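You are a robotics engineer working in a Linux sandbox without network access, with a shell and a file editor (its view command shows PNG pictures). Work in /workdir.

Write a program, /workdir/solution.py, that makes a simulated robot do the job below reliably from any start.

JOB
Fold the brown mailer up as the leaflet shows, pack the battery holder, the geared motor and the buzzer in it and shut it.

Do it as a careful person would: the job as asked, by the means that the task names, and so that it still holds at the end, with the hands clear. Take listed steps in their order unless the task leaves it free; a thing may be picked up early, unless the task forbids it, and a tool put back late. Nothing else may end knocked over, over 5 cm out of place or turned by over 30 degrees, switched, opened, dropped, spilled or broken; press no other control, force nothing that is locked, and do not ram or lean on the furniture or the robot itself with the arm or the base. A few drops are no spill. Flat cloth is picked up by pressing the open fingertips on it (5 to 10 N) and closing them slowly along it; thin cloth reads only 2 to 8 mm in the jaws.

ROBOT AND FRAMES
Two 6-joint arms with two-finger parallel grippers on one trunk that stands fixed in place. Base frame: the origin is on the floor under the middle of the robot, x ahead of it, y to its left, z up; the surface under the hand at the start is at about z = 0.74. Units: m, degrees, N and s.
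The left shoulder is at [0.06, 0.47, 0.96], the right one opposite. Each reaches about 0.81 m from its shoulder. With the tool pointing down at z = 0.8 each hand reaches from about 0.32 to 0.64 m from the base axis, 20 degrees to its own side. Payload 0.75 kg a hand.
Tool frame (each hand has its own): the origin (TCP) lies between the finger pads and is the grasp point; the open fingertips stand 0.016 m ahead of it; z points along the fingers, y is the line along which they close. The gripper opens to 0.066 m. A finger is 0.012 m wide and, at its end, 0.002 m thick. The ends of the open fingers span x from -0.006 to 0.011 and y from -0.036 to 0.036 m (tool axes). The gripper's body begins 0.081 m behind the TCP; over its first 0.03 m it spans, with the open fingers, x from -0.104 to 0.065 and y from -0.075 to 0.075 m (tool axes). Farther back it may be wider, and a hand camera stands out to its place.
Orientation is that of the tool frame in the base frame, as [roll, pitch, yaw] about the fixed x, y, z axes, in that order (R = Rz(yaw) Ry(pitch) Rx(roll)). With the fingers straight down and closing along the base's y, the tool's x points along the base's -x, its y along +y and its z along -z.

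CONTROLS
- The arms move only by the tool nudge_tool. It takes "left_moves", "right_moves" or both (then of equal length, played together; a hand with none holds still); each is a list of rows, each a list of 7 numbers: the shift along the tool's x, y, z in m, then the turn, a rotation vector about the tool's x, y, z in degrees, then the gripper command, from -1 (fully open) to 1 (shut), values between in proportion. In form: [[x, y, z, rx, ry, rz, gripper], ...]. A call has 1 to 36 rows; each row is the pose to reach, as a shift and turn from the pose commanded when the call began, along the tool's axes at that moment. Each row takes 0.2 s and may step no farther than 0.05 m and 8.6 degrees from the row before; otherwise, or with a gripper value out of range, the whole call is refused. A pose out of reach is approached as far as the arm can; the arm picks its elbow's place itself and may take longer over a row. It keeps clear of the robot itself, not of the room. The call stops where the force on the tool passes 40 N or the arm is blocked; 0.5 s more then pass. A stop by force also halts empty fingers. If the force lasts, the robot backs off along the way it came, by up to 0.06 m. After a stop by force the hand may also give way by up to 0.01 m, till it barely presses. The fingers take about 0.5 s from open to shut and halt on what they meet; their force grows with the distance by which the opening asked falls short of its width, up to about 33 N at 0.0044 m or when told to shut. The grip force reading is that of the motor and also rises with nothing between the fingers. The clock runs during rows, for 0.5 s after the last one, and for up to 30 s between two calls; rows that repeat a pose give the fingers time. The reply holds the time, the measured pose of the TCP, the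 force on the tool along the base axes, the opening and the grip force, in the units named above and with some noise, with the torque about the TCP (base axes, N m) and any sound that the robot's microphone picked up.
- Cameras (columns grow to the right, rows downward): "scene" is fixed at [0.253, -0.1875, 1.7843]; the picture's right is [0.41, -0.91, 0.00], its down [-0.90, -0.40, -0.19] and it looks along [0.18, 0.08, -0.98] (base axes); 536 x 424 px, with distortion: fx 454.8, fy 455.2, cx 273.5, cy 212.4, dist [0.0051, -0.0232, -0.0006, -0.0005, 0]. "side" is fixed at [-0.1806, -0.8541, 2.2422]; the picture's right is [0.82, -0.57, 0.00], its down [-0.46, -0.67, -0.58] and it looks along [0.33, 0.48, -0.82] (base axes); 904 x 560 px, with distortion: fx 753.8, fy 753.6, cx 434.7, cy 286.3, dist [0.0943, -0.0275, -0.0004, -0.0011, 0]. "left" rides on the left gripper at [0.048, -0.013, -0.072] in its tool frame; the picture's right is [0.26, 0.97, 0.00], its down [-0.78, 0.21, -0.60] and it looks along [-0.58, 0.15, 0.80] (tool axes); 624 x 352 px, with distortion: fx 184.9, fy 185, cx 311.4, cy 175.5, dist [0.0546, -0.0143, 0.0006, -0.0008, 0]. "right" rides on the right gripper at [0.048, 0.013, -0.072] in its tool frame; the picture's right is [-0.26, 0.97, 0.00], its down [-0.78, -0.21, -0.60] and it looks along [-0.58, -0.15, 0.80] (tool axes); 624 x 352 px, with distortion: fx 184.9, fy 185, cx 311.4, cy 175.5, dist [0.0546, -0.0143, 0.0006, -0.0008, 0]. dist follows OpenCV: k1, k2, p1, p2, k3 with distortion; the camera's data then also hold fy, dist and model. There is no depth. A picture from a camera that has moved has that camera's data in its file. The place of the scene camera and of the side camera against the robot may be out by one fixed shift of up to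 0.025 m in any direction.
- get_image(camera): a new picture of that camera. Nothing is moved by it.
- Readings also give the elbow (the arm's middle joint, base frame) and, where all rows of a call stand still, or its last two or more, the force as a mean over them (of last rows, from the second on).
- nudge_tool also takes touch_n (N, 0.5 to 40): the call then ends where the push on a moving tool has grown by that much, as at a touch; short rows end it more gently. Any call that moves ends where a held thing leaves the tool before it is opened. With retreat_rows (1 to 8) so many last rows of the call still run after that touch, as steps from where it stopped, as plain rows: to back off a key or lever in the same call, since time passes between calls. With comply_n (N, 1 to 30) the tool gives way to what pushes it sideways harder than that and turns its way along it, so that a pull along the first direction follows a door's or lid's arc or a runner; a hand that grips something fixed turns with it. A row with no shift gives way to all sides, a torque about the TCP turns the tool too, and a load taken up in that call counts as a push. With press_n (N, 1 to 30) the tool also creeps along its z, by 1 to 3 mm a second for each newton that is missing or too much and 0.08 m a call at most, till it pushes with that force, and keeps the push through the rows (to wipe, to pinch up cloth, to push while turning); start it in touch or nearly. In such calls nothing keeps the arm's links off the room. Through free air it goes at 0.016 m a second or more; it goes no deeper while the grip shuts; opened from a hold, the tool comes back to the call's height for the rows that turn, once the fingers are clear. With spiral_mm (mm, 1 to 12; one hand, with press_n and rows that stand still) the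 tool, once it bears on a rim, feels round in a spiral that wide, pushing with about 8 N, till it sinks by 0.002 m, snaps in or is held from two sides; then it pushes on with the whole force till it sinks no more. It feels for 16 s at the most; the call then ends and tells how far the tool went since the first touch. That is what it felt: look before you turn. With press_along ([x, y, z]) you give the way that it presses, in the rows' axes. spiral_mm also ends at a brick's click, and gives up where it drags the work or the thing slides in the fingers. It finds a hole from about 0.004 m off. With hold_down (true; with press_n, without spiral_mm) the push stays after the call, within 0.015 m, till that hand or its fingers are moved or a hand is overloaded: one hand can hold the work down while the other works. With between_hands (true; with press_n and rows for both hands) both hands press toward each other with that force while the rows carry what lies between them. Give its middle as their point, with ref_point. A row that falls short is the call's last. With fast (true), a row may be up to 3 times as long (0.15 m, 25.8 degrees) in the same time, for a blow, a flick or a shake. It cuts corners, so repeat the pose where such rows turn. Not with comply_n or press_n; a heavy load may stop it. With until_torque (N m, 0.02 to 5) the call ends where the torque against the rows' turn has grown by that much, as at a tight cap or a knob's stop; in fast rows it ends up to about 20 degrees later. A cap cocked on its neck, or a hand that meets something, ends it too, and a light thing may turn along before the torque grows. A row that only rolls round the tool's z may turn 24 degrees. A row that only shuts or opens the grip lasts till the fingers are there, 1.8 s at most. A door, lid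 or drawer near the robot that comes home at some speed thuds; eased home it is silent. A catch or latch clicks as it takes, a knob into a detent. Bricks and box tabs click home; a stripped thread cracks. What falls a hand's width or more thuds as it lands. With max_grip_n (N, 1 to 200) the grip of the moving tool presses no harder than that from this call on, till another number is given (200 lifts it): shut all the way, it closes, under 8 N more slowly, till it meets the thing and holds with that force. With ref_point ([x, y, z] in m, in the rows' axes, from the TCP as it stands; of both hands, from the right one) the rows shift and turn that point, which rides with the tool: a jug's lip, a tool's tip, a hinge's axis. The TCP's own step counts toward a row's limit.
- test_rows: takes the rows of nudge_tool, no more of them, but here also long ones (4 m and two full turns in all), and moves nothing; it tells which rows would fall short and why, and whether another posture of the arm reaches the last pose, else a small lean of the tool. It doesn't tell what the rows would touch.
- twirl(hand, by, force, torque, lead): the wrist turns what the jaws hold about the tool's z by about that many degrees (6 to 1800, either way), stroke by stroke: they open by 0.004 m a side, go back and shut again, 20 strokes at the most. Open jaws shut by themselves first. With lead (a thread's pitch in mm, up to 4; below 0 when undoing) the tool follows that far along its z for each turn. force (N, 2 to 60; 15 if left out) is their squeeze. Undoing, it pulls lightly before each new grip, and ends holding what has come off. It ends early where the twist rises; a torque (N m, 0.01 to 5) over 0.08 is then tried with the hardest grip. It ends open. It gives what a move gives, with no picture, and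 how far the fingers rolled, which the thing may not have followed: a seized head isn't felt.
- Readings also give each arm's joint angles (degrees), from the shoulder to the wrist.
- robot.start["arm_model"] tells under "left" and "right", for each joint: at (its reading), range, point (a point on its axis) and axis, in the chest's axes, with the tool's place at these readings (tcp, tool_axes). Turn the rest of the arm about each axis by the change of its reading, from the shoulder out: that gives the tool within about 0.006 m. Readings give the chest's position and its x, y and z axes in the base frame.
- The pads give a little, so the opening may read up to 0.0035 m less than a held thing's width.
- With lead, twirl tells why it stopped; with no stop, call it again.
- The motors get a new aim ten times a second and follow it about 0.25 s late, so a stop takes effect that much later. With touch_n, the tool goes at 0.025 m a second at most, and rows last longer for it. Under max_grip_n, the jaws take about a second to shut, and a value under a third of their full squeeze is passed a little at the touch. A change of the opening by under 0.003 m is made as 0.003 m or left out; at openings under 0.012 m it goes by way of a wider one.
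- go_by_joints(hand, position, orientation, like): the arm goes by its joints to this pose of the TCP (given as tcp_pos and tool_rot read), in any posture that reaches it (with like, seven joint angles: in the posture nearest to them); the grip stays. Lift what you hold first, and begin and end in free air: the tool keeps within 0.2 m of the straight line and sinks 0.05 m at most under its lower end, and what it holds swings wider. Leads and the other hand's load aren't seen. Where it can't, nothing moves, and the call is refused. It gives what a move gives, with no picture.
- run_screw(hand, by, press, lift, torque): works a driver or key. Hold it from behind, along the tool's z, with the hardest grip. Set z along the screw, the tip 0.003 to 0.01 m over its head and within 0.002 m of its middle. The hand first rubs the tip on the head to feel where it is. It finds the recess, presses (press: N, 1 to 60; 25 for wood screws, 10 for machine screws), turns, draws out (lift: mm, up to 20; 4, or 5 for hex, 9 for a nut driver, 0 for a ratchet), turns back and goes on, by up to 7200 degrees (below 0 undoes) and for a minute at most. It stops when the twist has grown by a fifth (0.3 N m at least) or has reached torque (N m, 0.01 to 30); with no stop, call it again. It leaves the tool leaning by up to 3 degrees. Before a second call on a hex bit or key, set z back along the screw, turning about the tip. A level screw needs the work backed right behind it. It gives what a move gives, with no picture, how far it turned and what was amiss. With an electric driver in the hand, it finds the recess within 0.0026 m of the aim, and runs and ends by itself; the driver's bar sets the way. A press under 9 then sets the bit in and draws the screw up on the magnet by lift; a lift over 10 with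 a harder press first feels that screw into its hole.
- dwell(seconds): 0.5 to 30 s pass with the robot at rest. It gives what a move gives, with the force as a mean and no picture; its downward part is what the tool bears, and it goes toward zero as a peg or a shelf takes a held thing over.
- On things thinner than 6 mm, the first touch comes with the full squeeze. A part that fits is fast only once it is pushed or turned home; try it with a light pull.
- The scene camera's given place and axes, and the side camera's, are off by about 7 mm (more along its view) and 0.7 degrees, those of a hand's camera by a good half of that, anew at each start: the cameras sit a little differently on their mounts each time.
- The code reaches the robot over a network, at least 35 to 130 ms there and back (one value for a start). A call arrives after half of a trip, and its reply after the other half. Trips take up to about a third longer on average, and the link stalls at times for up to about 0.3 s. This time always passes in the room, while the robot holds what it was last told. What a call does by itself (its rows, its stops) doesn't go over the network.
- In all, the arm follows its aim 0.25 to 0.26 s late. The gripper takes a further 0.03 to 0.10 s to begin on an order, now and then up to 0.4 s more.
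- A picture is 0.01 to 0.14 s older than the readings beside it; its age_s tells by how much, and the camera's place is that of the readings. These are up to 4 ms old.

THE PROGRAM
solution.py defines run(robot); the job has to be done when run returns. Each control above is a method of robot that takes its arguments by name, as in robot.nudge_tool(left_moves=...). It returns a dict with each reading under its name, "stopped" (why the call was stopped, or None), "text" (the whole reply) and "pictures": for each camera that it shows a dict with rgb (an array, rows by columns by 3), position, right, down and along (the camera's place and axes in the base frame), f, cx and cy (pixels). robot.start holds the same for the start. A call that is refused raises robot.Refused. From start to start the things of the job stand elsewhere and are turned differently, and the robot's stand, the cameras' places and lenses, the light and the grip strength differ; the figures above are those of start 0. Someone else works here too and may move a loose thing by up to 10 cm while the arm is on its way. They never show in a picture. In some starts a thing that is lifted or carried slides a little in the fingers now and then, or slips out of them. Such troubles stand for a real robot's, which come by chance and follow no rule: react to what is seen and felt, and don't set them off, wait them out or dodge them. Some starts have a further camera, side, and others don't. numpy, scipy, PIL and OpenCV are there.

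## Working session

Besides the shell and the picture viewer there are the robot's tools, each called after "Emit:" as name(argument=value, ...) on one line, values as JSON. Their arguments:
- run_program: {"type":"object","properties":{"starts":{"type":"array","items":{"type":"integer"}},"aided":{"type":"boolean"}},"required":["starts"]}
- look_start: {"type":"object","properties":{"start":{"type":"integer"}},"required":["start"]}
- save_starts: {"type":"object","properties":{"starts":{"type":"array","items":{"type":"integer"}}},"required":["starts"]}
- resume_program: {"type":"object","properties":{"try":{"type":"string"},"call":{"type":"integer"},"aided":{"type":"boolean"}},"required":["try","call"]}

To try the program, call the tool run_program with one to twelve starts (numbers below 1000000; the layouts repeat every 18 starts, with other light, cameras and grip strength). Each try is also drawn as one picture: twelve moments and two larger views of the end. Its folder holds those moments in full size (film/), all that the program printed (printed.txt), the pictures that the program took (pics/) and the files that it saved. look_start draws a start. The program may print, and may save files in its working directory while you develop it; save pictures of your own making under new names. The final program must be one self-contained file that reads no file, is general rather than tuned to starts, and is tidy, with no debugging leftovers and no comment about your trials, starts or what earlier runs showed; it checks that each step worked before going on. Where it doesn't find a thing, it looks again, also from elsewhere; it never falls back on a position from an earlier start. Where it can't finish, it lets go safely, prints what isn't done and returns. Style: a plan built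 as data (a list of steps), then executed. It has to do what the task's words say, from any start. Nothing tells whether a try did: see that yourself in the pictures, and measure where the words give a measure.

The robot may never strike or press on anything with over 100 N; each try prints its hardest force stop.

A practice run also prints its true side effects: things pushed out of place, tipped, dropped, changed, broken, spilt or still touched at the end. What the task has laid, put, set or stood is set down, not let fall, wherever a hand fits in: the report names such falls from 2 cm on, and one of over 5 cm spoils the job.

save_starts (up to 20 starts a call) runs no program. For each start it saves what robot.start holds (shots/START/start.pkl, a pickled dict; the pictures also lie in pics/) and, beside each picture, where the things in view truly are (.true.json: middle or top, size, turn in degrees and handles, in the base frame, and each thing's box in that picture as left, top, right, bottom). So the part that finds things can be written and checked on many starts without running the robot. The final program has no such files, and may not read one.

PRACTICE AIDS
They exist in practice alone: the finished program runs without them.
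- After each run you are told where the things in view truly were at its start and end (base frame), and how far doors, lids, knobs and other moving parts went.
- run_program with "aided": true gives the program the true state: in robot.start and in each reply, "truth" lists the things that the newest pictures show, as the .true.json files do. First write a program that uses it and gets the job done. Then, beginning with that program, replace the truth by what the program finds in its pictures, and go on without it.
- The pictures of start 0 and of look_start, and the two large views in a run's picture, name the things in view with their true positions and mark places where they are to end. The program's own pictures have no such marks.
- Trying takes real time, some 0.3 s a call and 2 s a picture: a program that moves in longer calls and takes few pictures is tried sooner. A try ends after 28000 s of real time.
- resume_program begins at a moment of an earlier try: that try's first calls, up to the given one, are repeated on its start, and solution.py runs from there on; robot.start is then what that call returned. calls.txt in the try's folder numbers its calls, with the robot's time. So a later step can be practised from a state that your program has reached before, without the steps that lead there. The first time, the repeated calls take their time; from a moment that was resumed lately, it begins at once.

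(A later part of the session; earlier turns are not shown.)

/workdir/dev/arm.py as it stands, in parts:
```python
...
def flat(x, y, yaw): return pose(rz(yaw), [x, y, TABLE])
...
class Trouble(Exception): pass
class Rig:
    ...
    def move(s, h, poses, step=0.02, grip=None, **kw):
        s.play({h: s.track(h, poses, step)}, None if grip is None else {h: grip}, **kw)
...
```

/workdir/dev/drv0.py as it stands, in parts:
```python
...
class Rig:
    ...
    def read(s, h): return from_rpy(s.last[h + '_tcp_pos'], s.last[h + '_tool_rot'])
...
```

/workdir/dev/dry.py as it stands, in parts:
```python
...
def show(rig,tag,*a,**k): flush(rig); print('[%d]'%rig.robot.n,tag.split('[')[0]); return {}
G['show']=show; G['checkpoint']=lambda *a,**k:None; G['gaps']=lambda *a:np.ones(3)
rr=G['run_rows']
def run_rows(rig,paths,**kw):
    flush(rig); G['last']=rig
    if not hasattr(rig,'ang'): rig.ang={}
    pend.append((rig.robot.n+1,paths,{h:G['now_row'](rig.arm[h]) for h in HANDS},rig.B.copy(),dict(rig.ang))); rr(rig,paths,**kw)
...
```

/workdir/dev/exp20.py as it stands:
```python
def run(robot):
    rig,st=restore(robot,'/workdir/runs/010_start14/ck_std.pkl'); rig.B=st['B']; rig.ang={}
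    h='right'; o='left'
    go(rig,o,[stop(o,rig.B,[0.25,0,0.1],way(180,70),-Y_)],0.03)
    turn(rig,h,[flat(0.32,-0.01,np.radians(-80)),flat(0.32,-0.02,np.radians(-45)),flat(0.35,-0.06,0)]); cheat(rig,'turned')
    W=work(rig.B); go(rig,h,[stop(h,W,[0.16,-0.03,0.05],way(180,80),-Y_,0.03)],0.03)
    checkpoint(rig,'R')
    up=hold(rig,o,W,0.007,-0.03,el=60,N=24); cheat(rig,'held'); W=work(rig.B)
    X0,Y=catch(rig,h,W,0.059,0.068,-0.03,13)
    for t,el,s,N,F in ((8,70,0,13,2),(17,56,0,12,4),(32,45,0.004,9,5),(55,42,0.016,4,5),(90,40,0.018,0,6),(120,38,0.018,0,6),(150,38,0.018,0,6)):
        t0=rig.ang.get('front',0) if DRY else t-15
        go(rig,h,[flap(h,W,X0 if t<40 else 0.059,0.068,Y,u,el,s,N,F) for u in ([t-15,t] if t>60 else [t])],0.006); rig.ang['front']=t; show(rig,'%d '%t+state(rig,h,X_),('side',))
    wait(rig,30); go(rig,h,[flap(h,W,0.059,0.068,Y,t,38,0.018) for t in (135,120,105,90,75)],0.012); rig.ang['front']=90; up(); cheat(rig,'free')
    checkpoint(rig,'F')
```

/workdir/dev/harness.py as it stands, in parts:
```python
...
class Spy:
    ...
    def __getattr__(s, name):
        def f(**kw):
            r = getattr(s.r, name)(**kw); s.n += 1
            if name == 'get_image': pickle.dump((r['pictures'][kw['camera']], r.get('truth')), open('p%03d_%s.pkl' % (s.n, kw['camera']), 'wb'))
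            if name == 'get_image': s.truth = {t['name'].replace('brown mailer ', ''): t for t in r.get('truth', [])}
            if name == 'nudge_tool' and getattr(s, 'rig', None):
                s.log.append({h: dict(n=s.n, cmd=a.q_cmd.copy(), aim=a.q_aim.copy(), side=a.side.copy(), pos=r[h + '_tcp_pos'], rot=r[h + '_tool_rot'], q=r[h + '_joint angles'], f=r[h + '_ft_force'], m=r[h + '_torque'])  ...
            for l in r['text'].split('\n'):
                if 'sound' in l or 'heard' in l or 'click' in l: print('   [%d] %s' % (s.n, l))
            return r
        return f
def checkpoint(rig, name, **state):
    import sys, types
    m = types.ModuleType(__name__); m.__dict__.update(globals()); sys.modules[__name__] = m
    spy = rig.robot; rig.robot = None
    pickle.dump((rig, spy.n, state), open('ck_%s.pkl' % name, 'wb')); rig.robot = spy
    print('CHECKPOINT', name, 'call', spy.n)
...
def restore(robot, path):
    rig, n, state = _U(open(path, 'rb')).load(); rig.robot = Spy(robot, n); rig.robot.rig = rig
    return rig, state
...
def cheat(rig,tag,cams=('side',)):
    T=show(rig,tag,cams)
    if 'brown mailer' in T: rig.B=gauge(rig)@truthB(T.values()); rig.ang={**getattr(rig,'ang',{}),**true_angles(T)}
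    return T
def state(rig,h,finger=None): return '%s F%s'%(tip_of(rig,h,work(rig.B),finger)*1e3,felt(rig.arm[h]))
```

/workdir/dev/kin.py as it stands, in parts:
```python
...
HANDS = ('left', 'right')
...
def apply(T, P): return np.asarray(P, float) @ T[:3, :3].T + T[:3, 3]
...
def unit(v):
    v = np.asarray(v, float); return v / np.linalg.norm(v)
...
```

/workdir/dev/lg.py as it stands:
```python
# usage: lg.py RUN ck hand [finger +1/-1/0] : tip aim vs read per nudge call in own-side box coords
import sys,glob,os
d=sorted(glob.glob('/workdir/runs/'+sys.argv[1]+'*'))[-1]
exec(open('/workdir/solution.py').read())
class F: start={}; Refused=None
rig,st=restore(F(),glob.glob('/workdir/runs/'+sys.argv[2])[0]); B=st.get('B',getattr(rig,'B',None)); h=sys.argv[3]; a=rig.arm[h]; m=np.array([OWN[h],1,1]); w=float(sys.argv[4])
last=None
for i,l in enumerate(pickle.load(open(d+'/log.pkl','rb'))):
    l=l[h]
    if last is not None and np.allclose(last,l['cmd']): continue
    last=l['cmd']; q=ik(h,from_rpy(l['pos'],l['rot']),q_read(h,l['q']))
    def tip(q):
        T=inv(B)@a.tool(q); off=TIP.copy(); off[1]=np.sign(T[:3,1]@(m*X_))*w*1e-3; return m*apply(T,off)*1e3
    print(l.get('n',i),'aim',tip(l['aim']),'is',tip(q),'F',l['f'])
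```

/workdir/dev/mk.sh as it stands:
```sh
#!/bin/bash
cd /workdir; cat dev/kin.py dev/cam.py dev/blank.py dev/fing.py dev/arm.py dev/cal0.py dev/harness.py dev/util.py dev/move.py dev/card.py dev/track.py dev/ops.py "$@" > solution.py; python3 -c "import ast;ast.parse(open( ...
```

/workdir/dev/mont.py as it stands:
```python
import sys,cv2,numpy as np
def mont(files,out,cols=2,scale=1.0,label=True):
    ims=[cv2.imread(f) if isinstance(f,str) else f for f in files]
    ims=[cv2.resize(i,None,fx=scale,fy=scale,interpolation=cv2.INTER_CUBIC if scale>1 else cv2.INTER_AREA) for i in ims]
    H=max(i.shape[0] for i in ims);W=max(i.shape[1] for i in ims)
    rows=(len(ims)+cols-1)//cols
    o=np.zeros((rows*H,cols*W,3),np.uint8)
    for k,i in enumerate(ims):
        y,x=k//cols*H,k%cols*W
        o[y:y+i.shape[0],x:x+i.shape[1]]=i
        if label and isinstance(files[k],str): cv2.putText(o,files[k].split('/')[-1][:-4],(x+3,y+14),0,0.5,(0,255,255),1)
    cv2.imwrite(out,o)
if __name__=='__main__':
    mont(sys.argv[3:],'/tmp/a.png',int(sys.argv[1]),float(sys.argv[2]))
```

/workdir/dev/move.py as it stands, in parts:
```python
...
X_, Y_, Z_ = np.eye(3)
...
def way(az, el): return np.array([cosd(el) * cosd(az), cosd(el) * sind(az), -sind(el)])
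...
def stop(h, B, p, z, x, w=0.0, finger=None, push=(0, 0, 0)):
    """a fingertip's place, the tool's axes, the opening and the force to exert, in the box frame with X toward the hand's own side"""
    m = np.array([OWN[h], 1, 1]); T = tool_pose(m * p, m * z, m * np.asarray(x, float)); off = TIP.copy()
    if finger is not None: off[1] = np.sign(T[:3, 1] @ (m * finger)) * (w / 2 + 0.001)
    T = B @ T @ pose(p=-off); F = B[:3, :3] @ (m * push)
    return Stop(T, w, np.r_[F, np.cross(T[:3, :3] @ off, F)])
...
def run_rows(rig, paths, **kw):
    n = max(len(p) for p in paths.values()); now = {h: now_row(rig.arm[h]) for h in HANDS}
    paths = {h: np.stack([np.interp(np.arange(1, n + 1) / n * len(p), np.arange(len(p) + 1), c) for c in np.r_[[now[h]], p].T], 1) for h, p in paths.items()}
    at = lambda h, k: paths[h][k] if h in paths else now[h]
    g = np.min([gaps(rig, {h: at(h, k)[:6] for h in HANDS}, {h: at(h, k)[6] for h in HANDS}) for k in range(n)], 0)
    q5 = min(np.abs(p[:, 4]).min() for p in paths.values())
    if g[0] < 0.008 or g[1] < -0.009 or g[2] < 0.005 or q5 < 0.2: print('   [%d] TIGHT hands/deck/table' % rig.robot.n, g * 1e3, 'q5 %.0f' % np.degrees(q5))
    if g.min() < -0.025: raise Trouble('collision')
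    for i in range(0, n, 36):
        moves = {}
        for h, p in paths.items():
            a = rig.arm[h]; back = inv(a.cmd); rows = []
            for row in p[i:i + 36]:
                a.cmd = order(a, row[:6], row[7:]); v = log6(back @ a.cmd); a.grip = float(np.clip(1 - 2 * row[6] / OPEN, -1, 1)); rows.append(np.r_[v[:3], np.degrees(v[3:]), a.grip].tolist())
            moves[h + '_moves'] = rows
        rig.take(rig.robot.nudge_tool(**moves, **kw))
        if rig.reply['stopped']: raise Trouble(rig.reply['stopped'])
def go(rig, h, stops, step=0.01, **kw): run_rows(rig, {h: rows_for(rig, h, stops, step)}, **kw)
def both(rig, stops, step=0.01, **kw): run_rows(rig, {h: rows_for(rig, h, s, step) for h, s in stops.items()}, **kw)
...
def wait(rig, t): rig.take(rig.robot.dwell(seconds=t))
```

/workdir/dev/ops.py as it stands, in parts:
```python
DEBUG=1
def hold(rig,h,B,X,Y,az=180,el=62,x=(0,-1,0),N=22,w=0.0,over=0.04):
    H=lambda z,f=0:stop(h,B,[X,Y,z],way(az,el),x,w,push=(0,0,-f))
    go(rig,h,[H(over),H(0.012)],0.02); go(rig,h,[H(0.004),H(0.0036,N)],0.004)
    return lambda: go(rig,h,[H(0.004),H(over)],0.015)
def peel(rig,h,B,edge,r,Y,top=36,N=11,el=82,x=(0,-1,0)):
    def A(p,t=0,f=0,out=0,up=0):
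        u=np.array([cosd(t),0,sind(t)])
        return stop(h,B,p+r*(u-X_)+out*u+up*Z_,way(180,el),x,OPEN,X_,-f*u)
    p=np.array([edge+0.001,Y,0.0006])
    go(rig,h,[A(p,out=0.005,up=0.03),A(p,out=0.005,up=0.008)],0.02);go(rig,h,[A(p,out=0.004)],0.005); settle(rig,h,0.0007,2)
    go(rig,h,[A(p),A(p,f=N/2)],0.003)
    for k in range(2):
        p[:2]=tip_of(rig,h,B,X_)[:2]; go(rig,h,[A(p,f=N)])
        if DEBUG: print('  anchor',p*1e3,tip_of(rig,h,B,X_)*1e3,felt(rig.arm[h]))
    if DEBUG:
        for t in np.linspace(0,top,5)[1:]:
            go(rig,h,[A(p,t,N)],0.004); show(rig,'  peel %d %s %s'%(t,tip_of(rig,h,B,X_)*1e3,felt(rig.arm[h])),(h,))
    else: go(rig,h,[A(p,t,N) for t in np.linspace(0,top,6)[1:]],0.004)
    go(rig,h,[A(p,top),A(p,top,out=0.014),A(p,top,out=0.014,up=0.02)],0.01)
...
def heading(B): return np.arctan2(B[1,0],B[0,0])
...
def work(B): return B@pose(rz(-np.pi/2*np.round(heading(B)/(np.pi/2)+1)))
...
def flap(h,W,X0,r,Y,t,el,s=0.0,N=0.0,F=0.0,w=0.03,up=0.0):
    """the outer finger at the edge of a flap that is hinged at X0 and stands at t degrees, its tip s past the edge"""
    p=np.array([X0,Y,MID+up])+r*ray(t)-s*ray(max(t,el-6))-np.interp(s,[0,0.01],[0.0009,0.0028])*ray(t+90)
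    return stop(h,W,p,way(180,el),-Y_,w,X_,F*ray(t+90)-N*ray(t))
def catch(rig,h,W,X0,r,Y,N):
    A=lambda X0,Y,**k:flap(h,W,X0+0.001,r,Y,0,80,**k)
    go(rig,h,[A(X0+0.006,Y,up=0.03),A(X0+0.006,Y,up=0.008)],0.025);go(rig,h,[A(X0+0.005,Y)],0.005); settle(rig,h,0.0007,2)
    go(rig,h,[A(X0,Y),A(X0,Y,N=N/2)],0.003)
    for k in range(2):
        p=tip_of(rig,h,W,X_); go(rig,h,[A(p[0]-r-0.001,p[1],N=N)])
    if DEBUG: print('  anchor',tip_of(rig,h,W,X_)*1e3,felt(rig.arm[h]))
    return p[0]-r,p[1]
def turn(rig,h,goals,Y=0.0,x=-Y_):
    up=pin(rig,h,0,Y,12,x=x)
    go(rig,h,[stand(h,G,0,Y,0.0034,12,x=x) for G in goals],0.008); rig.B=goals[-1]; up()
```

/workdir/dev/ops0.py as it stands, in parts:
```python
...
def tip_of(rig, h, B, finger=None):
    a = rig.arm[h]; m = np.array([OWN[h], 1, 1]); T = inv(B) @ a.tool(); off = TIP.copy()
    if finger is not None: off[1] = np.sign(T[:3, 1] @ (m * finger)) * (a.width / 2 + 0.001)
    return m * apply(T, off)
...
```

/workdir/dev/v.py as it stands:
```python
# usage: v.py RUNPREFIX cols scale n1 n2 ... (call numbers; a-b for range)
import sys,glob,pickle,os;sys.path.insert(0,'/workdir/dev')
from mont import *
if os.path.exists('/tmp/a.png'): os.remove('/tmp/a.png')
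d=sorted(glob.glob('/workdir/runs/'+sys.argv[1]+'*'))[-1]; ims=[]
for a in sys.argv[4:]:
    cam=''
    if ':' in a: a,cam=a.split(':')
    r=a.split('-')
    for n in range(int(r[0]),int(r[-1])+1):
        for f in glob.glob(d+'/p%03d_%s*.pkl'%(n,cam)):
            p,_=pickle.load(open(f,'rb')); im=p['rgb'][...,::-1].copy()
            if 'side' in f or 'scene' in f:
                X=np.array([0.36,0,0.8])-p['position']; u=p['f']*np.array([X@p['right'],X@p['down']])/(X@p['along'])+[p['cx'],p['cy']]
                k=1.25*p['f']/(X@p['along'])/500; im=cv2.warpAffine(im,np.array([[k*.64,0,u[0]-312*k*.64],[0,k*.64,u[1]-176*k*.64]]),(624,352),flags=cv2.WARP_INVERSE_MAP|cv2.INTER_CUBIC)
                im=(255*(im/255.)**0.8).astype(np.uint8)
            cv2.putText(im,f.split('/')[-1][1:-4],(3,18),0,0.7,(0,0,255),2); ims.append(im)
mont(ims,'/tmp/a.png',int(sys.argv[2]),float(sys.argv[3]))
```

```bash
cd /workdir
python3 - <<'E'
s=open('/workdir/dev/ops.py').read()
s=s[:s.index('def turn(')]+'''def shift(rig,goals,spots,el=66,N=9):
    """drags the box with both hands' shut fingertips; spots: where each hand presses, in the box frame"""
    def S(h,B,z,N=0):
        p=apply(B,[*spots[h],0]); return stop(h,flat(p[0],p[1],-np.pi/2),[0,0,z],way(180,el),-Y_,push=(0,0,-N))
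    B=rig.B; both(rig,{h:[S(h,B,0.05),S(h,B,0.012)] for h in HANDS},0.03); both(rig,{h:[S(h,B,0.004),S(h,B,0.003,N)] for h in HANDS},0.004)
    way_=[flat(*(A[:2,3]*(1-t)+G[:2,3]*t),heading(A)*(1-t)+heading(G)*t) for A,G in zip([B]+goals,goals) for t in (0.25,0.5,0.75,1)]
    both(rig,{h:[S(h,G,0.003,N) for G in way_] for h in HANDS},0.008); rig.B=B=goals[-1]
    both(rig,{h:[S(h,B,0.004),S(h,B,0.05)] for h in HANDS},0.015)
'''
open('/workdir/dev/ops.py','w').write(s)
s=open('/workdir/dev/exp20.py').read()
a=s.index("    go(rig,o,[stop(o,rig.B,[0.25"); b=s.index("    W=work(rig.B); go")
s=s[:a]+"    shift(rig,[flat(0.32,-0.01,np.radians(-80)),flat(0.32,-0.02,np.radians(-45)),flat(0.35,-0.06,0)],{'left':(-0.06,0.09),'right':(0.06,-0.09)}); cheat(rig,'turned')\n    if abs(heading(rig.B))>0.3: return\n"+s[b:]
open('/workdir/dev/exp20.py','w').write(s)
s=open('/workdir/dev/move.py').read()
a=s.index("    at = lambda h, k"); b=s.index("    for i in range(0, n, 36):")
s=s[:a]+s[b:]
open('/workdir/dev/move.py','w').write(s)
E
dev/mk.sh dev/exp20.py; python3 dev/dry.py
```

```text
   48  r.cam:deck -11@0.7 q5=14
   49   q5=13
   50   q5=12
[51] turned
[54] held
  anchor [128.  -30.    0.6] [ 0.5 13.4  0.1]
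[60] 8 
[61] 17 
[62] 32 
[63] 55 
[64] 90 
[65] 120 
   66  l.root-/tip+:HAND 8@1.0
[66] 150 
[69] free
```

Emit:
resume_program(try="010_start14", call=47, aided=true)

```text
start 14: the program ran to its end; ended at 109 s after 5 calls; force stops 0; side effects: none; picture: runs/028_start14/film.png
truly, at the start (base frame, m): brown mailer middle [0.309, -0.025, 0.741], turned -104.0 degrees; battery holder middle [0.396, 0.338, 0.749], turned 33.0 degrees; brown mailer inside top [0.313, -0.026, 0.743], turned -104.0 degrees; geared motor middle [0.352, -0.459, 0.749], turned 122.0 degrees; buzzer middle [0.489, -0.262, 0.748], turned 80.0 degrees; brown mailer left outer wall middle [0.341, 0.104, 0.741], turned to -0.0 degrees (shut 90.0, open 0.0); brown mailer left back ear middle [0.428, 0.071, 0.741], turned to 0.0 degrees (shut 90.0, open 0.0); brown mailer left wall top middle [0.35, 0.14, 0.741], turned to 0.0 degrees (shut 90.0, open 0.0); brown mailer left front ear middle [0.25, 0.115, 0.741], turned to -0.0 degrees (shut 90.0, open 0.0); brown mailer right back ear middle [0.368, -0.165, 0.741], turned to 0.0 degrees (shut 90.0, open 0.0); brown mailer back wall middle [0.399, -0.047, 0.741], turned to -0.0 degrees (shut 90.0, open 0.0); brown mailer left inner wall middle [0.359, 0.176, 0.741], turned to 0.0 degrees (shut 90.0, open 0.0); brown mailer right lid wing middle [0.461, -0.179, 0.741], turned to 0.0 degrees (shut 90.0, open 0.0); brown mailer right inner wall middle [0.259, -0.225, 0.741], turned to 0.0 degrees (shut 90.0, open 0.0); brown mailer front wall middle [0.219, -0.002, 0.741], turned to 0.0 degrees (shut 90.0, open 0.0); brown mailer right wall top middle [0.268, -0.189, 0.741], turned to 0.0 degrees (shut 90.0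, open 0.0)
truly, at the end (base frame, m): brown mailer middle [0.329, -0.002, 0.742], turned -93.0 degrees; battery holder middle [0.421, 0.413, 0.749], turned 35.0 degrees; brown mailer inside top [0.333, -0.002, 0.743], turned -93.0 degrees; geared motor middle [0.352, -0.459, 0.749], turned 122.0 degrees; buzzer middle [0.489, -0.262, 0.748], turned 80.0 degrees; brown mailer right back ear middle [0.414, -0.128, 0.742], turned to 0.0 degrees (shut 90.0, open 0.0); brown mailer front wall middle [0.236, 0.004, 0.742], turned to 0.0 degrees (shut 90.0, open 0.0); brown mailer right lid wing middle [0.507, -0.124, 0.742], turned to 0.0 degrees (shut 90.0, open 0.0); brown mailer left outer wall middle [0.337, 0.131, 0.742], turned to 0.0 degrees (shut 90.0, open 0.0); brown mailer right outer wall middle [0.321, -0.134, 0.741], turned to -0.0 degrees (shut 90.0, open 0.0); brown mailer right wall top middle [0.319, -0.171, 0.742], turned to 0.1 degrees (shut 90.0, open 0.0); brown mailer left front ear middle [0.244, 0.125, 0.742], turned to 0.0 degrees (shut 90.0, open 0.0); brown mailer back wall middle [0.422, -0.007, 0.742], turned to -0.0 degrees (shut 90.0, open 0.0); brown mailer right inner wall middle [0.317, -0.208, 0.742], turned to 0.0 degrees (shut 90.0, open 0.0); brown mailer left wall top middle [0.339, 0.168, 0.742], turned to 0.0 degrees (shut 90.0, open 0.0); brown mailer left back ear middle [0.427, 0.114, 0.742], turned to 0.0 degrees (shut 90.0, open 0.0)
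truly, parts that move: brown mailer left outer wall turns from 90 (shut) to 0 (open) degrees: -0 at the start, -0 to -0 on the way, 0 at the end; brown mailer left back ear turns from 90 (shut) to 0 (open) degrees: 0 at the start, 0 to 0 on the way, 0 at the end; brown mailer left wall top turns from 90 (shut) to 0 (open) degrees: 0 at the start, 0 to 0 on the way, 0 at the end; brown mailer left front ear turns from 90 (shut) to 0 (open) degrees: -0 at the start, -0 to -0 on the way, 0 at the end; brown mailer right back ear turns from 90 (shut) to 0 (open) degrees: 0 at the start, 0 to 0 on the way, 0 at the end; brown mailer back wall turns from 90 (shut) to 0 (open) degrees: -0 at the start, -0 to -0 on the way, -0 at the end; brown mailer left inner wall turns from 90 (shut) to 0 (open) degrees: 0 at the start, 0 to 0 on the way, -0 at the end; brown mailer right lid wing turns from 90 (shut) to 0 (open) degrees: 0 at the start, 0 to 0 on the way, 0 at the end
[52] turned: M[0.329, -0.002, 0.742] -93.0 t0
```

```bash
cd /workdir; for h in left right; do python3 dev/lg.py 028 '010*/ck_std.pkl' $h 0; done
```

```text
48 aim [60. 90. 12.] is [62.  85.5  9.7] F [-5.7, 5.2, 2.4]
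49 aim [60. 90.  3.] is [60.5 86.6  6.3] F [-5.3, 7.0, 4.1]
50 aim [ 32.1 -31.5   3. ] is [ 28.7 -28.7  11.3] F [-4.0, 7.3, 2.3]
51 aim [ 32.1 -31.5  50. ] is [ 26.  -27.4  64.6] F [-0.5, -0.6, -5.9]
48 aim [ 60. -90.  12.] is [ 61.4 -93.1  16.7] F [-1.1, -1.6, 3.6]
49 aim [ 60. -90.   3.] is [ 61.4 -93.1  16.5] F [-0.7, -1.4, 2.0]
50 aim [142.1  96.8   3. ] is [139.4  96.   16.6] F [-6.9, -4.1, 2.5]
51 aim [142.1  96.8  50. ] is [137.5  99.4  68.8] F [0.0, 0.8, -5.6]
```

```bash
cd /workdir; tail -6 runs/028_start14/calls.txt | cut -c1-300; python3 - <<'E'
s=open('/workdir/dev/harness.py').read()
s=s.replace("""            for l in r['text'].split('\\n'):
                if 'sound' in l or 'heard' in l or 'click' in l: print('   [%d] %s' % (s.n, l))
""","""            open('texts.txt','a').write('[%d] %s\\n'%(s.n,r['text']))
            for l in r['text'].split('\\n'):
                if any(w in l for w in ('sound','heard','click','short','reach','itself','stopped')): print('   [%d] %s' % (s.n, l[:300]))
""")
open('/workdir/dev/harness.py','w').write(s)
E
dev/mk.sh dev/exp20.py
```

```text
47 96.7 s get_image
48 98.7 s nudge_tool
49 99.5 s nudge_tool
50 106.5 s nudge_tool
51 108.6 s nudge_tool
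52 108.6 s get_image
```

Emit:
resume_program(try="010_start14", call=47, aided=true)

```text
start 14: the program ran to its end; ended at 109 s after 5 calls; force stops 0; side effects: none; picture: runs/029_start14/film.png
truly, at the start (base frame, m): brown mailer middle [0.309, -0.025, 0.741], turned -104.0 degrees; battery holder middle [0.396, 0.338, 0.749], turned 33.0 degrees; brown mailer inside top [0.313, -0.026, 0.743], turned -104.0 degrees; geared motor middle [0.352, -0.459, 0.749], turned 122.0 degrees; buzzer middle [0.489, -0.262, 0.748], turned 80.0 degrees; brown mailer left outer wall middle [0.341, 0.104, 0.741], turned to -0.0 degrees (shut 90.0, open 0.0); brown mailer left back ear middle [0.428, 0.071, 0.741], turned to 0.0 degrees (shut 90.0, open 0.0); brown mailer left wall top middle [0.35, 0.14, 0.741], turned to 0.0 degrees (shut 90.0, open 0.0); brown mailer left front ear middle [0.25, 0.115, 0.741], turned to -0.0 degrees (shut 90.0, open 0.0); brown mailer right back ear middle [0.368, -0.165, 0.741], turned to 0.0 degrees (shut 90.0, open 0.0); brown mailer back wall middle [0.399, -0.047, 0.741], turned to -0.0 degrees (shut 90.0, open 0.0); brown mailer left inner wall middle [0.359, 0.176, 0.741], turned to 0.0 degrees (shut 90.0, open 0.0); brown mailer right lid wing middle [0.461, -0.179, 0.741], turned to 0.0 degrees (shut 90.0, open 0.0); brown mailer right inner wall middle [0.259, -0.225, 0.741], turned to 0.0 degrees (shut 90.0, open 0.0); brown mailer front wall middle [0.219, -0.002, 0.741], turned to 0.0 degrees (shut 90.0, open 0.0); brown mailer right wall top middle [0.268, -0.189, 0.741], turned to 0.0 degrees (shut 90.0, open 0.0)
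truly, at the end (base frame, m): brown mailer middle [0.329, -0.002, 0.742], turned -93.0 degrees; battery holder middle [0.421, 0.413, 0.749], turned 35.0 degrees; brown mailer inside top [0.333, -0.002, 0.743], turned -93.0 degrees; geared motor middle [0.352, -0.459, 0.749], turned 122.0 degrees; buzzer middle [0.489, -0.262, 0.748], turned 80.0 degrees; brown mailer right back ear middle [0.414, -0.128, 0.742], turned to 0.0 degrees (shut 90.0, open 0.0); brown mailer front wall middle [0.236, 0.004, 0.742], turned to 0.0 degrees (shut 90.0, open 0.0); brown mailer right lid wing middle [0.507, -0.124, 0.742], turned to 0.0 degrees (shut 90.0, open 0.0); brown mailer left outer wall middle [0.337, 0.131, 0.742], turned to 0.0 degrees (shut 90.0, open 0.0); brown mailer right outer wall middle [0.321, -0.134, 0.741], turned to -0.0 degrees (shut 90.0, open 0.0); brown mailer right wall top middle [0.319, -0.171, 0.742], turned to 0.1 degrees (shut 90.0, open 0.0); brown mailer left front ear middle [0.244, 0.125, 0.742], turned to 0.0 degrees (shut 90.0, open 0.0); brown mailer back wall middle [0.422, -0.007, 0.742], turned to -0.0 degrees (shut 90.0, open 0.0); brown mailer right inner wall middle [0.317, -0.208, 0.742], turned to 0.0 degrees (shut 90.0, open 0.0); brown mailer left wall top middle [0.339, 0.168, 0.742], turned to 0.0 degrees (shut 90.0, open 0.0); brown mailer left back ear middle [0.427, 0.114, 0.742], turned to 0.0 degrees (shut 90.0, open 0.0)
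truly, parts that move: brown mailer left outer wall turns from 90 (shut) to 0 (open) degrees: -0 at the start, -0 to -0 on the way, 0 at the end; brown mailer left back ear turns from 90 (shut) to 0 (open) degrees: 0 at the start, 0 to 0 on the way, 0 at the end; brown mailer left wall top turns from 90 (shut) to 0 (open) degrees: 0 at the start, 0 to 0 on the way, 0 at the end; brown mailer left front ear turns from 90 (shut) to 0 (open) degrees: -0 at the start, -0 to -0 on the way, 0 at the end; brown mailer right back ear turns from 90 (shut) to 0 (open) degrees: 0 at the start, 0 to 0 on the way, 0 at the end; brown mailer back wall turns from 90 (shut) to 0 (open) degrees: -0 at the start, -0 to -0 on the way, -0 at the end; brown mailer left inner wall turns from 90 (shut) to 0 (open) degrees: 0 at the start, 0 to 0 on the way, -0 at the end; brown mailer right lid wing turns from 90 (shut) to 0 (open) degrees: 0 at the start, 0 to 0 on the way, 0 at the end
   [48] right hand out of reach, approached as far as the arm can: row 7 (row 7: the arm would meet the robot's body; short by 0.005 m and 0.0 degrees)
   [49] right hand out of reach, approached as far as the arm can: row 1 (row 1: the arm would meet the robot's body; short by 0.004 m and 0.0 degrees)
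[52] turned: M[0.329, -0.002, 0.742] -93.0 t0
```

```bash
cd /workdir
python3 - <<'E'
s=open('/workdir/dev/ops.py').read()
s=s.replace("[0,0,z],way(180,el),-Y_,push=(0,0,-N))\n    B=rig.B; both","[0,0,z],way(180,el)-np.interp(p[0],[0.2,0.36],[0.45,0])*Y_,-Y_,push=(0,0,-N))\n    B=rig.B; both").replace("def shift(rig,goals,spots,el=66,N=9)","def shift(rig,goals,spots,el=70,N=12)")
open('/workdir/dev/ops.py','w').write(s)
s=open('/workdir/dev/move.py').read()
s=s.replace("        if rig.reply['stopped']: raise Trouble(rig.reply['stopped'])","        if rig.reply['stopped'] or 'out of reach' in rig.reply['text']: raise Trouble(rig.reply['stopped'] or 'short')")
open('/workdir/dev/move.py','w').write(s)
E
dev/mk.sh dev/exp20.py; python3 dev/dry.py | head -5
```

```text
[51] turned
[54] held
  anchor [128.  -30.    0.6] [ 0.5 13.4  0.1]
[60] 8 
[61] 17 
```

Emit:
resume_program(try="010_start14", call=47, aided=true)

```text
start 14: the program ran to its end; ended at 110 s after 5 calls; force stops 0; side effects: none; picture: runs/030_start14/film.png
truly, at the start (base frame, m): brown mailer middle [0.309, -0.025, 0.741], turned -104.0 degrees; battery holder middle [0.396, 0.338, 0.749], turned 33.0 degrees; brown mailer inside top [0.313, -0.026, 0.743], turned -104.0 degrees; geared motor middle [0.352, -0.459, 0.749], turned 122.0 degrees; buzzer middle [0.489, -0.262, 0.748], turned 80.0 degrees; brown mailer left outer wall middle [0.341, 0.104, 0.741], turned to -0.0 degrees (shut 90.0, open 0.0); brown mailer left back ear middle [0.428, 0.071, 0.741], turned to 0.0 degrees (shut 90.0, open 0.0); brown mailer left wall top middle [0.35, 0.14, 0.741], turned to 0.0 degrees (shut 90.0, open 0.0); brown mailer left front ear middle [0.25, 0.115, 0.741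], turned to -0.0 degrees (shut 90.0, open 0.0); brown mailer right back ear middle [0.368, -0.165, 0.741], turned to 0.0 degrees (shut 90.0, open 0.0); brown mailer back wall middle [0.399, -0.047, 0.741], turned to -0.0 degrees (shut 90.0, open 0.0); brown mailer left inner wall middle [0.359, 0.176, 0.741], turned to 0.0 degrees (shut 90.0, open 0.0); brown mailer right lid wing middle [0.461, -0.179, 0.741], turned to 0.0 degrees (shut 90.0, open 0.0); brown mailer right inner wall middle [0.259, -0.225, 0.741], turned to 0.0 degrees (shut 90.0, open 0.0); brown mailer front wall middle [0.219, -0.002, 0.741], turned to 0.0 degrees (shut 90.0, open 0.0); brown mailer right wall top middle [0.268, -0.189, 0.741], turned to 0.0 degrees (shut 90.0, open 0.0)
truly, at the end (base frame, m): brown mailer middle [0.348, -0.048, 0.742], turned -36.0 degrees; battery holder middle [0.421, 0.413, 0.749], turned 35.0 degrees; brown mailer inside top [0.351, -0.045, 0.743], turned -36.0 degrees; geared motor middle [0.352, -0.459, 0.749], turned 122.0 degrees; buzzer middle [0.489, -0.262, 0.748], turned 80.0 degrees; brown mailer right outer wall middle [0.456, -0.126, 0.742], turned to -0.0 degrees (shut 90.0, open 0.0); brown mailer right front ear middle [0.393, -0.194, 0.742], turned to 0.0 degrees (shut 90.0, open 0.0); brown mailer left back ear middle [0.304, 0.097, 0.742], turned to 0.1 degrees (shut 90.0, open 0.0); brown mailer right wall top middle [0.486, -0.148, 0.742], turned to 0.2 degrees (shut 90.0, open 0.0); brown mailer left outer wall middle [0.241, 0.029, 0.742], turned to 0.0 degrees (shut 90.0, open 0.0); brown mailer right inner wall middle [0.516, -0.169, 0.742], turned to 0.0 degrees (shut 90.0, open 0.0); brown mailer left wall top middle [0.211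, 0.051, 0.742], turned to 0.0 degrees (shut 90.0, open 0.0); brown mailer back wall middle [0.403, 0.027, 0.742], turned to -0.0 degrees (shut 90.0, open 0.0); brown mailer left inner wall middle [0.181, 0.073, 0.742], turned to -0.0 degrees (shut 90.0, open 0.0); brown mailer front wall middle [0.294, -0.123, 0.742], turned to 0.0 degrees (shut 90.0, open 0.0); brown mailer right back ear middle [0.5, -0.045, 0.742], turned to 0.0 degrees (shut 90.0, open 0.0)
truly, parts that move: brown mailer left outer wall turns from 90 (shut) to 0 (open) degrees: -0 at the start, -0 to -0 on the way, 0 at the end; brown mailer left back ear turns from 90 (shut) to 0 (open) degrees: 0 at the start, 0 to 0.1 on the way, 0.1 at the end; brown mailer left wall top turns from 90 (shut) to 0 (open) degrees: 0 at the start, 0 to 0 on the way, 0 at the end; brown mailer left front ear turns from 90 (shut) to 0 (open) degrees: -0 at the start, -0 to -0 on the way, 0 at the end; brown mailer right back ear turns from 90 (shut) to 0 (open) degrees: 0 at the start, 0 to 0 on the way, 0 at the end; brown mailer back wall turns from 90 (shut) to 0 (open) degrees: -0 at the start, -0 to -0 on the way, -0 at the end; brown mailer left inner wall turns from 90 (shut) to 0 (open) degrees: 0 at the start, 0 to 0 on the way, -0 at the end; brown mailer right lid wing turns from 90 (shut) to 0 (open) degrees: 0 at the start, 0 to 0 on the way, 0 at the end
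[52] turned: M[0.348, -0.048, 0.742] -36.0 t0 RWT=0.2
```

```bash
cd /workdir; for h in left right; do python3 dev/lg.py 030 '010*/ck_std.pkl' $h 0; done; python3 dev/v.py 030 1 1 52
```

```text
48 aim [60. 90. 12.] is [62. 85.  9.] F [-5.9, 5.6, 2.2]
49 aim [60. 90.  3.] is [59.6 87.5  2.8] F [1.6, -0.2, 15.1]
50 aim [ 32.1 -31.5   3. ] is [ 42.8 -14.5   4.1] F [-1.6, 11.1, 14.6]
51 aim [ 32.1 -31.5  50. ] is [ 31.2 -33.2  50.6] F [1.1, -1.6, -6.1]
48 aim [ 60. -90.  12.] is [ 59.1 -91.3  13.6] F [-3.7, -5.3, 3.5]
49 aim [ 60. -90.   3.] is [ 58.9 -91.    5.1] F [-2.2, -1.9, 18.4]
50 aim [142.1  96.8   3. ] is [137.2  87.6   3.2] F [-10.4, -4.5, 14.7]
51 aim [142.1  96.8  50. ] is [143.1  98.4  48.9] F [0.9, -0.5, -5.9]
```

View /tmp/a.png

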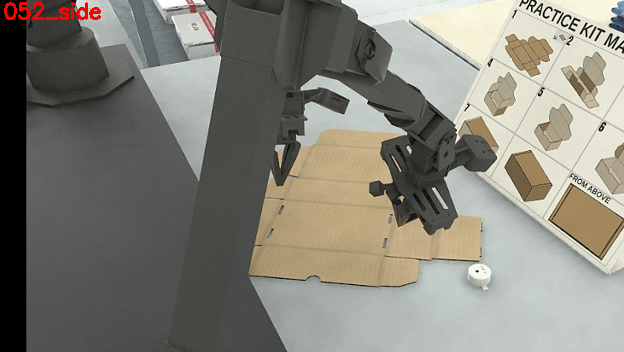

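```bash
cd /workdir; python3 - <<'E'
s=open('/workdir/dev/ops.py').read()
s=s[:s.index('def shift(')]+'''def shift(rig,goals,spots,el=70,N=10):
    """drags the box with both hands' shut fingertips; spots: where each hand presses, in the box frame"""
    def S(h,B,z,N=0,A=None):
        p=apply(B,[*spots[h],0]); W=flat(p[0],p[1],-np.pi/2); f=-N*Z_
        if A is not None: f=f+0.5*N*unit((p-apply(A,[*spots[h],0]))@W[:3,:3]+1e-9)*[OWN[h],1,0]
        return stop(h,W,[0,0,z],way(180,el)-np.interp(p[0],[0.2,0.36],[0.45,0])*Y_,-Y_,push=f)
    B=rig.B; both(rig,{h:[S(h,B,0.05),S(h,B,0.012)] for h in HANDS},0.03); both(rig,{h:[S(h,B,0.004),S(h,B,0.003,N)] for h in HANDS},0.004)
    way_=[flat(*(A[:2,3]*(1-t)+G[:2,3]*t),heading(A)*(1-t)+heading(G)*t) for A,G in zip([B]+goals,goals) for t in (0.25,0.5,0.75,1)]
    both(rig,{h:[S(h,G,0.003,N,A) for A,G in zip([B]+way_,way_)] for h in HANDS},0.008); rig.B=B=goals[-1]
    both(rig,{h:[S(h,B,0.003,N),S(h,B,0.004),S(h,B,0.05)] for h in HANDS},0.015)
'''
open('/workdir/dev/ops.py','w').write(s)
s=open('/workdir/dev/exp20.py').read()
s=s.replace("{'left':(-0.06,0.09),'right':(0.06,-0.09)}","{'left':(-0.12,0.09),'right':(0.12,-0.09)}").replace("flat(0.32,-0.02,np.radians(-45))","flat(0.32,-0.0,np.radians(-40))")
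open('/workdir/dev/exp20.py','w').write(s)
E
dev/mk.sh dev/exp20.py; python3 dev/dry.py | head -3
```

```text
[52] turned
[55] held
  anchor [128.  -30.    0.6] [ 0.5 13.4  0.1]
```

Emit:
resume_program(try="010_start14", call=47, aided=true)

```text
start 14: the program ran to its end; ended at 112 s after 6 calls; force stops 0; side effects: none; picture: runs/031_start14/film.png
truly, at the start (base frame, m): brown mailer middle [0.309, -0.025, 0.741], turned -104.0 degrees; battery holder middle [0.396, 0.338, 0.749], turned 33.0 degrees; brown mailer inside top [0.313, -0.026, 0.743], turned -104.0 degrees; geared motor middle [0.352, -0.459, 0.749], turned 122.0 degrees; buzzer middle [0.489, -0.262, 0.748], turned 80.0 degrees; brown mailer left outer wall middle [0.341, 0.104, 0.741], turned to -0.0 degrees (shut 90.0, open 0.0); brown mailer left back ear middle [0.428, 0.071, 0.741], turned to 0.0 degrees (shut 90.0, open 0.0); brown mailer left wall top middle [0.35, 0.14, 0.741], turned to 0.0 degrees (shut 90.0, open 0.0); brown mailer left front ear middle [0.25, 0.115, 0.741], turned to -0.0 degrees (shut 90.0, open 0.0); brown mailer right back ear middle [0.368, -0.165, 0.741], turned to 0.0 degrees (shut 90.0, open 0.0); brown mailer back wall middle [0.399, -0.047, 0.741], turned to -0.0 degrees (shut 90.0, open 0.0); brown mailer left inner wall middle [0.359, 0.176, 0.741], turned to 0.0 degrees (shut 90.0, open 0.0); brown mailer right lid wing middle [0.461, -0.179, 0.741], turned to 0.0 degrees (shut 90.0, open 0.0); brown mailer right inner wall middle [0.259, -0.225, 0.741], turned to 0.0 degrees (shut 90.0, open 0.0); brown mailer front wall middle [0.219, -0.002, 0.741], turned to 0.0 degrees (shut 90.0, open 0.0); brown mailer right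 wall top middle [0.268, -0.189, 0.741], turned to 0.0 degrees (shut 90.0, open 0.0)
truly, at the end (base frame, m): brown mailer middle [0.353, -0.057, 0.742], turned -20.0 degrees; battery holder middle [0.421, 0.413, 0.749], turned 35.0 degrees; brown mailer inside top [0.355, -0.054, 0.743], turned -20.0 degrees; geared motor middle [0.352, -0.459, 0.749], turned 122.0 degrees; buzzer middle [0.489, -0.262, 0.748], turned 80.0 degrees; brown mailer left back ear middle [0.27, 0.07, 0.742], turned to 0.0 degrees (shut 90.0, open 0.0); brown mailer left outer wall middle [0.229, -0.013, 0.741], turned to -0.0 degrees (shut 90.0, open 0.0); brown mailer right wall top middle [0.513, -0.115, 0.742], turned to 0.1 degrees (shut 90.0, open 0.0); brown mailer right outer wall middle [0.478, -0.102, 0.741], turned to -0.0 degrees (shut 90.0, open 0.0); brown mailer right front ear middle [0.437, -0.185, 0.742], turned to 0.0 degrees (shut 90.0, open 0.0); brown mailer left wall top middle [0.194, 0.0, 0.742], turned to 0.2 degrees (shut 90.0, open 0.0); brown mailer right inner wall middle [0.548, -0.127, 0.742], turned to -0.0 degrees (shut 90.0, open 0.0); brown mailer left inner wall middle [0.159, 0.012, 0.742], turned to 0.0 degrees (shut 90.0, open 0.0); brown mailer back wall middle [0.385, 0.03, 0.742], turned to -0.0 degrees (shut 90.0, open 0.0); brown mailer right back ear middle [0.499, -0.012, 0.742], turned to 0.0 degrees (shut 90.0, open 0.0); brown mailer left front ear middle [0.208, -0.103, 0.742], turned to 0.0 degrees (shut 90.0, open 0.0)
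truly, parts that move: brown mailer left outer wall turns from 90 (shut) to 0 (open) degrees: -0 at the start, -0 to -0 on the way, -0 at the end; brown mailer left back ear turns from 90 (shut) to 0 (open) degrees: 0 at the start, 0 to 0 on the way, 0 at the end; brown mailer left wall top turns from 90 (shut) to 0 (open) degrees: 0 at the start, 0 to 0.2 on the way, 0.2 at the end; brown mailer left front ear turns from 90 (shut) to 0 (open) degrees: -0 at the start, -0 to -0 on the way, 0 at the end; brown mailer right back ear turns from 90 (shut) to 0 (open) degrees: 0 at the start, 0 to 0 on the way, 0 at the end; brown mailer back wall turns from 90 (shut) to 0 (open) degrees: -0 at the start, -0 to -0 on the way, -0 at the end; brown mailer left inner wall turns from 90 (shut) to 0 (open) degrees: 0 at the start, 0 to 0 on the way, 0 at the end; brown mailer right lid wing turns from 90 (shut) to 0 (open) degrees: 0 at the start, 0 to 0 on the way, 0 at the end
[53] turned: M[0.353, -0.057, 0.742] -20.0 t0 LWT=0.2
```

```bash
cd /workdir; python3 - <<'E'
s=open('/workdir/dev/exp20.py').read()
s=s.replace("    if abs(heading(rig.B))>0.3: return\n","""    for k in range(2):
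        if abs(heading(rig.B))>0.1: shift(rig,[flat(0.35,-0.06,0)],{'left':(-0.12,0.09),'right':(0.12,-0.09)}); cheat(rig,'turned')
""")
open('/workdir/dev/exp20.py','w').write(s)
E
sed -i 's/def shift(rig,goals,spots,el=70,N=10)/def shift(rig,goals,spots,el=70,N=15)/' dev/ops.py; dev/mk.sh dev/exp20.py; python3 dev/dry.py | head -3
```

```text
[52] turned
[55] held
  anchor [128.  -30.    0.6] [ 0.5 13.4  0.1]
```

Emit:
resume_program(try="010_start14", call=47, aided=true)

```text
start 14: the program ran to its end; ended at 181 s after 40 calls; force stops 0; side effects: none; picture: runs/032_start14/film.png
truly, at the start (base frame, m): brown mailer middle [0.309, -0.025, 0.741], turned -104.0 degrees; battery holder middle [0.396, 0.338, 0.749], turned 33.0 degrees; brown mailer inside top [0.313, -0.026, 0.743], turned -104.0 degrees; geared motor middle [0.352, -0.459, 0.749], turned 122.0 degrees; buzzer middle [0.489, -0.262, 0.748], turned 80.0 degrees; brown mailer left outer wall middle [0.341, 0.104, 0.741], turned to -0.0 degrees (shut 90.0, open 0.0); brown mailer left back ear middle [0.428, 0.071, 0.741], turned to 0.0 degrees (shut 90.0, open 0.0); brown mailer left wall top middle [0.35, 0.14, 0.741], turned to 0.0 degrees (shut 90.0, open 0.0); brown mailer left front ear middle [0.25, 0.115, 0.741], turned to -0.0 degrees (shut 90.0, open 0.0); brown mailer right back ear middle [0.368, -0.165, 0.741], turned to 0.0 degrees (shut 90.0, open 0.0); brown mailer back wall middle [0.399, -0.047, 0.741], turned to -0.0 degrees (shut 90.0, open 0.0); brown mailer left inner wall middle [0.359, 0.176, 0.741], turned to 0.0 degrees (shut 90.0, open 0.0); brown mailer right lid wing middle [0.461, -0.179, 0.741], turned to 0.0 degrees (shut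 90.0, open 0.0); brown mailer right inner wall middle [0.259, -0.225, 0.741], turned to 0.0 degrees (shut 90.0, open 0.0); brown mailer front wall middle [0.219, -0.002, 0.741], turned to 0.0 degrees (shut 90.0, open 0.0); brown mailer right wall top middle [0.268, -0.189, 0.741], turned to 0.0 degrees (shut 90.0, open 0.0)
truly, at the end (base frame, m): brown mailer middle [0.36, -0.058, 0.742], turned 1.0 degrees; battery holder middle [0.421, 0.413, 0.749], turned 35.0 degrees; brown mailer inside top [0.36, -0.054, 0.743], turned 1.0 degrees; geared motor middle [0.352, -0.459, 0.749], turned 122.0 degrees; buzzer middle [0.489, -0.262, 0.748], turned 80.0 degrees; brown mailer front wall middle [0.362, -0.151, 0.742], turned to 0.0 degrees (shut 90.0, open 0.0); brown mailer back wall middle [0.359, 0.035, 0.742], turned to -0.0 degrees (shut 90.0, open 0.0); brown mailer left outer wall middle [0.228, -0.061, 0.742], turned to 0.1 degrees (shut 90.0, open 0.0); brown mailer left front ear middle [0.241, -0.152, 0.742], turned to 0.1 degrees (shut 90.0, open 0.0); brown mailer left back ear middle [0.238, 0.031, 0.742], turned to 0.0 degrees (shut 90.0, open 0.0); brown mailer left wall top middle [0.191, -0.061, 0.742], turned to 0.1 degrees (shut 90.0, open 0.0); brown mailer right front ear middle [0.483, -0.148, 0.742], turned to 0.0 degrees (shut 90.0, open 0.0); brown mailer right outer wall middle [0.493, -0.056, 0.742], turned to 0.0 degrees (shut 90.0, open 0.0); brown mailer right back ear middle [0.48, 0.035, 0.742], turned to 0.1 degrees (shut 90.0, open 0.0); brown mailer lid middle [0.357, 0.126, 0.741], turned to 0.0 degrees (shut 90.0, open 0.0); brown mailer left inner wall middle [0.154, -0.062, 0.742], turned to 0.0 degrees (shut 90.0, open 0.0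)
truly, parts that move: brown mailer left outer wall turns from 90 (shut) to 0 (open) degrees: -0 at the start, -0 to 0.1 on the way, 0.1 at the end; brown mailer left back ear turns from 90 (shut) to 0 (open) degrees: 0 at the start, 0 to 0 on the way, 0 at the end; brown mailer left wall top turns from 90 (shut) to 0 (open) degrees: 0 at the start, 0 to 0.1 on the way, 0.1 at the end; brown mailer left front ear turns from 90 (shut) to 0 (open) degrees: -0 at the start, -0 to 0.1 on the way, 0.1 at the end; brown mailer right back ear turns from 90 (shut) to 0 (open) degrees: 0 at the start, 0 to 0.1 on the way, 0.1 at the end; brown mailer back wall turns from 90 (shut) to 0 (open) degrees: -0 at the start, -0 to -0 on the way, -0 at the end; brown mailer left inner wall turns from 90 (shut) to 0 (open) degrees: 0 at the start, 0 to 0 on the way, 0 at the end; brown mailer right lid wing turns from 90 (shut) to 0 (open) degrees: 0 at the start, 0 to 0 on the way, 0 at the end
[53] turned: M[0.355, -0.057, 0.742] -15.0 t0 
[58] turned: M[0.36, -0.062, 0.742] 1.0 t0 
CHECKPOINT R call 59
[62] held: M[0.36, -0.062, 0.741] 1.0 t0 
  anchor [124.8 -28.2   1.2] [ 0.4 12.7 -0.6]
[71] 8 [123.5 -28.2   6.1] F[-6.9  4.1 18.1]: M[0.36, -0.058, 0.741] 1.0 t0 F=4.5
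[73] 17 [106.4 -37.6  22.6] F[-5.1 -6.  10.9]: M[0.36, -0.058, 0.741] 1.0 t0 
[75] 32 [ 99.4 -36.   35.9] F[-2.7 -3.2  4.7]: M[0.36, -0.058, 0.741] 1.0 t0 
[77] 55 [ 81.8 -32.2  44.3] F[-5.2 -6.5  5.5]: M[0.36, -0.058, 0.741] 1.0 t0 
[79] 90 [ 53.6 -33.3  53.6] F[-1.  -1.1  2. ]: M[0.36, -0.058, 0.741] 1.0 t0 
[81] 120 [ 29.4 -33.1  47.1] F[-1.5 -2.1  1.3]: M[0.36, -0.058, 0.741] 1.0 t0 
[83] 150 [ 14.3 -31.6  25.3] F[-4.  -5.3  4.2]: M[0.36, -0.058, 0.741] 1.0 t0 
[87] free: M[0.36, -0.058, 0.742] 1.0 t0 
CHECKPOINT F call 87
```

```bash
cd /workdir
python3 - <<'E'
s=open('/workdir/dev/ops.py').read()
s=s.replace("N=22,w=0.0,over=0.04):\n    H=lambda z,f=0:stop(h,B,[X,Y,z],way(az,el),x,w,push=(0,0,-f))","N=22,w=0.0,over=0.04,brace=0):\n    H=lambda z,f=0:stop(h,B,[X,Y,z],way(az,el),x,w,push=(-brace*f/N,0,-f))")
open('/workdir/dev/ops.py','w').write(s)
E
cat > dev/exp21.py <<'E'
def run(robot):
    rig,st=restore(robot,'/workdir/runs/032_start14/ck_R.pkl'); h='right'; o='left'
    for N in (14,20,26,22):
        W=work(rig.B); up=hold(rig,o,W,0.007,-0.03,el=60,N=24)
        go(rig,o,[stop(o,W,tip_of(rig,o,W),way(180,60),-Y_,push=(-N/3,0,-24))]); cheat(rig,'held'); W=work(rig.B)
        X0,Y=catch(rig,h,W,0.059,0.068,-0.03,N); top=30 if N==22 else 13
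        go(rig,h,[flap(h,W,X0,0.068,Y,t,80,0,N,min(t,15)/3) for t in (top/2,top)],0.006); show(rig,'%d '%N+state(rig,h,X_),('side',))
        wait(rig,3); show(rig,'   '+state(rig,h,X_),('side',))
        go(rig,h,[flap(h,W,X0,0.068,Y,top,80),flap(h,W,X0+0.015,0.068,Y,top,80)],0.01); up(); cheat(rig,'free')
    checkpoint(rig,'F')
E
dev/mk.sh dev/exp21.py; python3 dev/dry.py | grep -v '^\[\|anchor'
```

```text
(no output)
```

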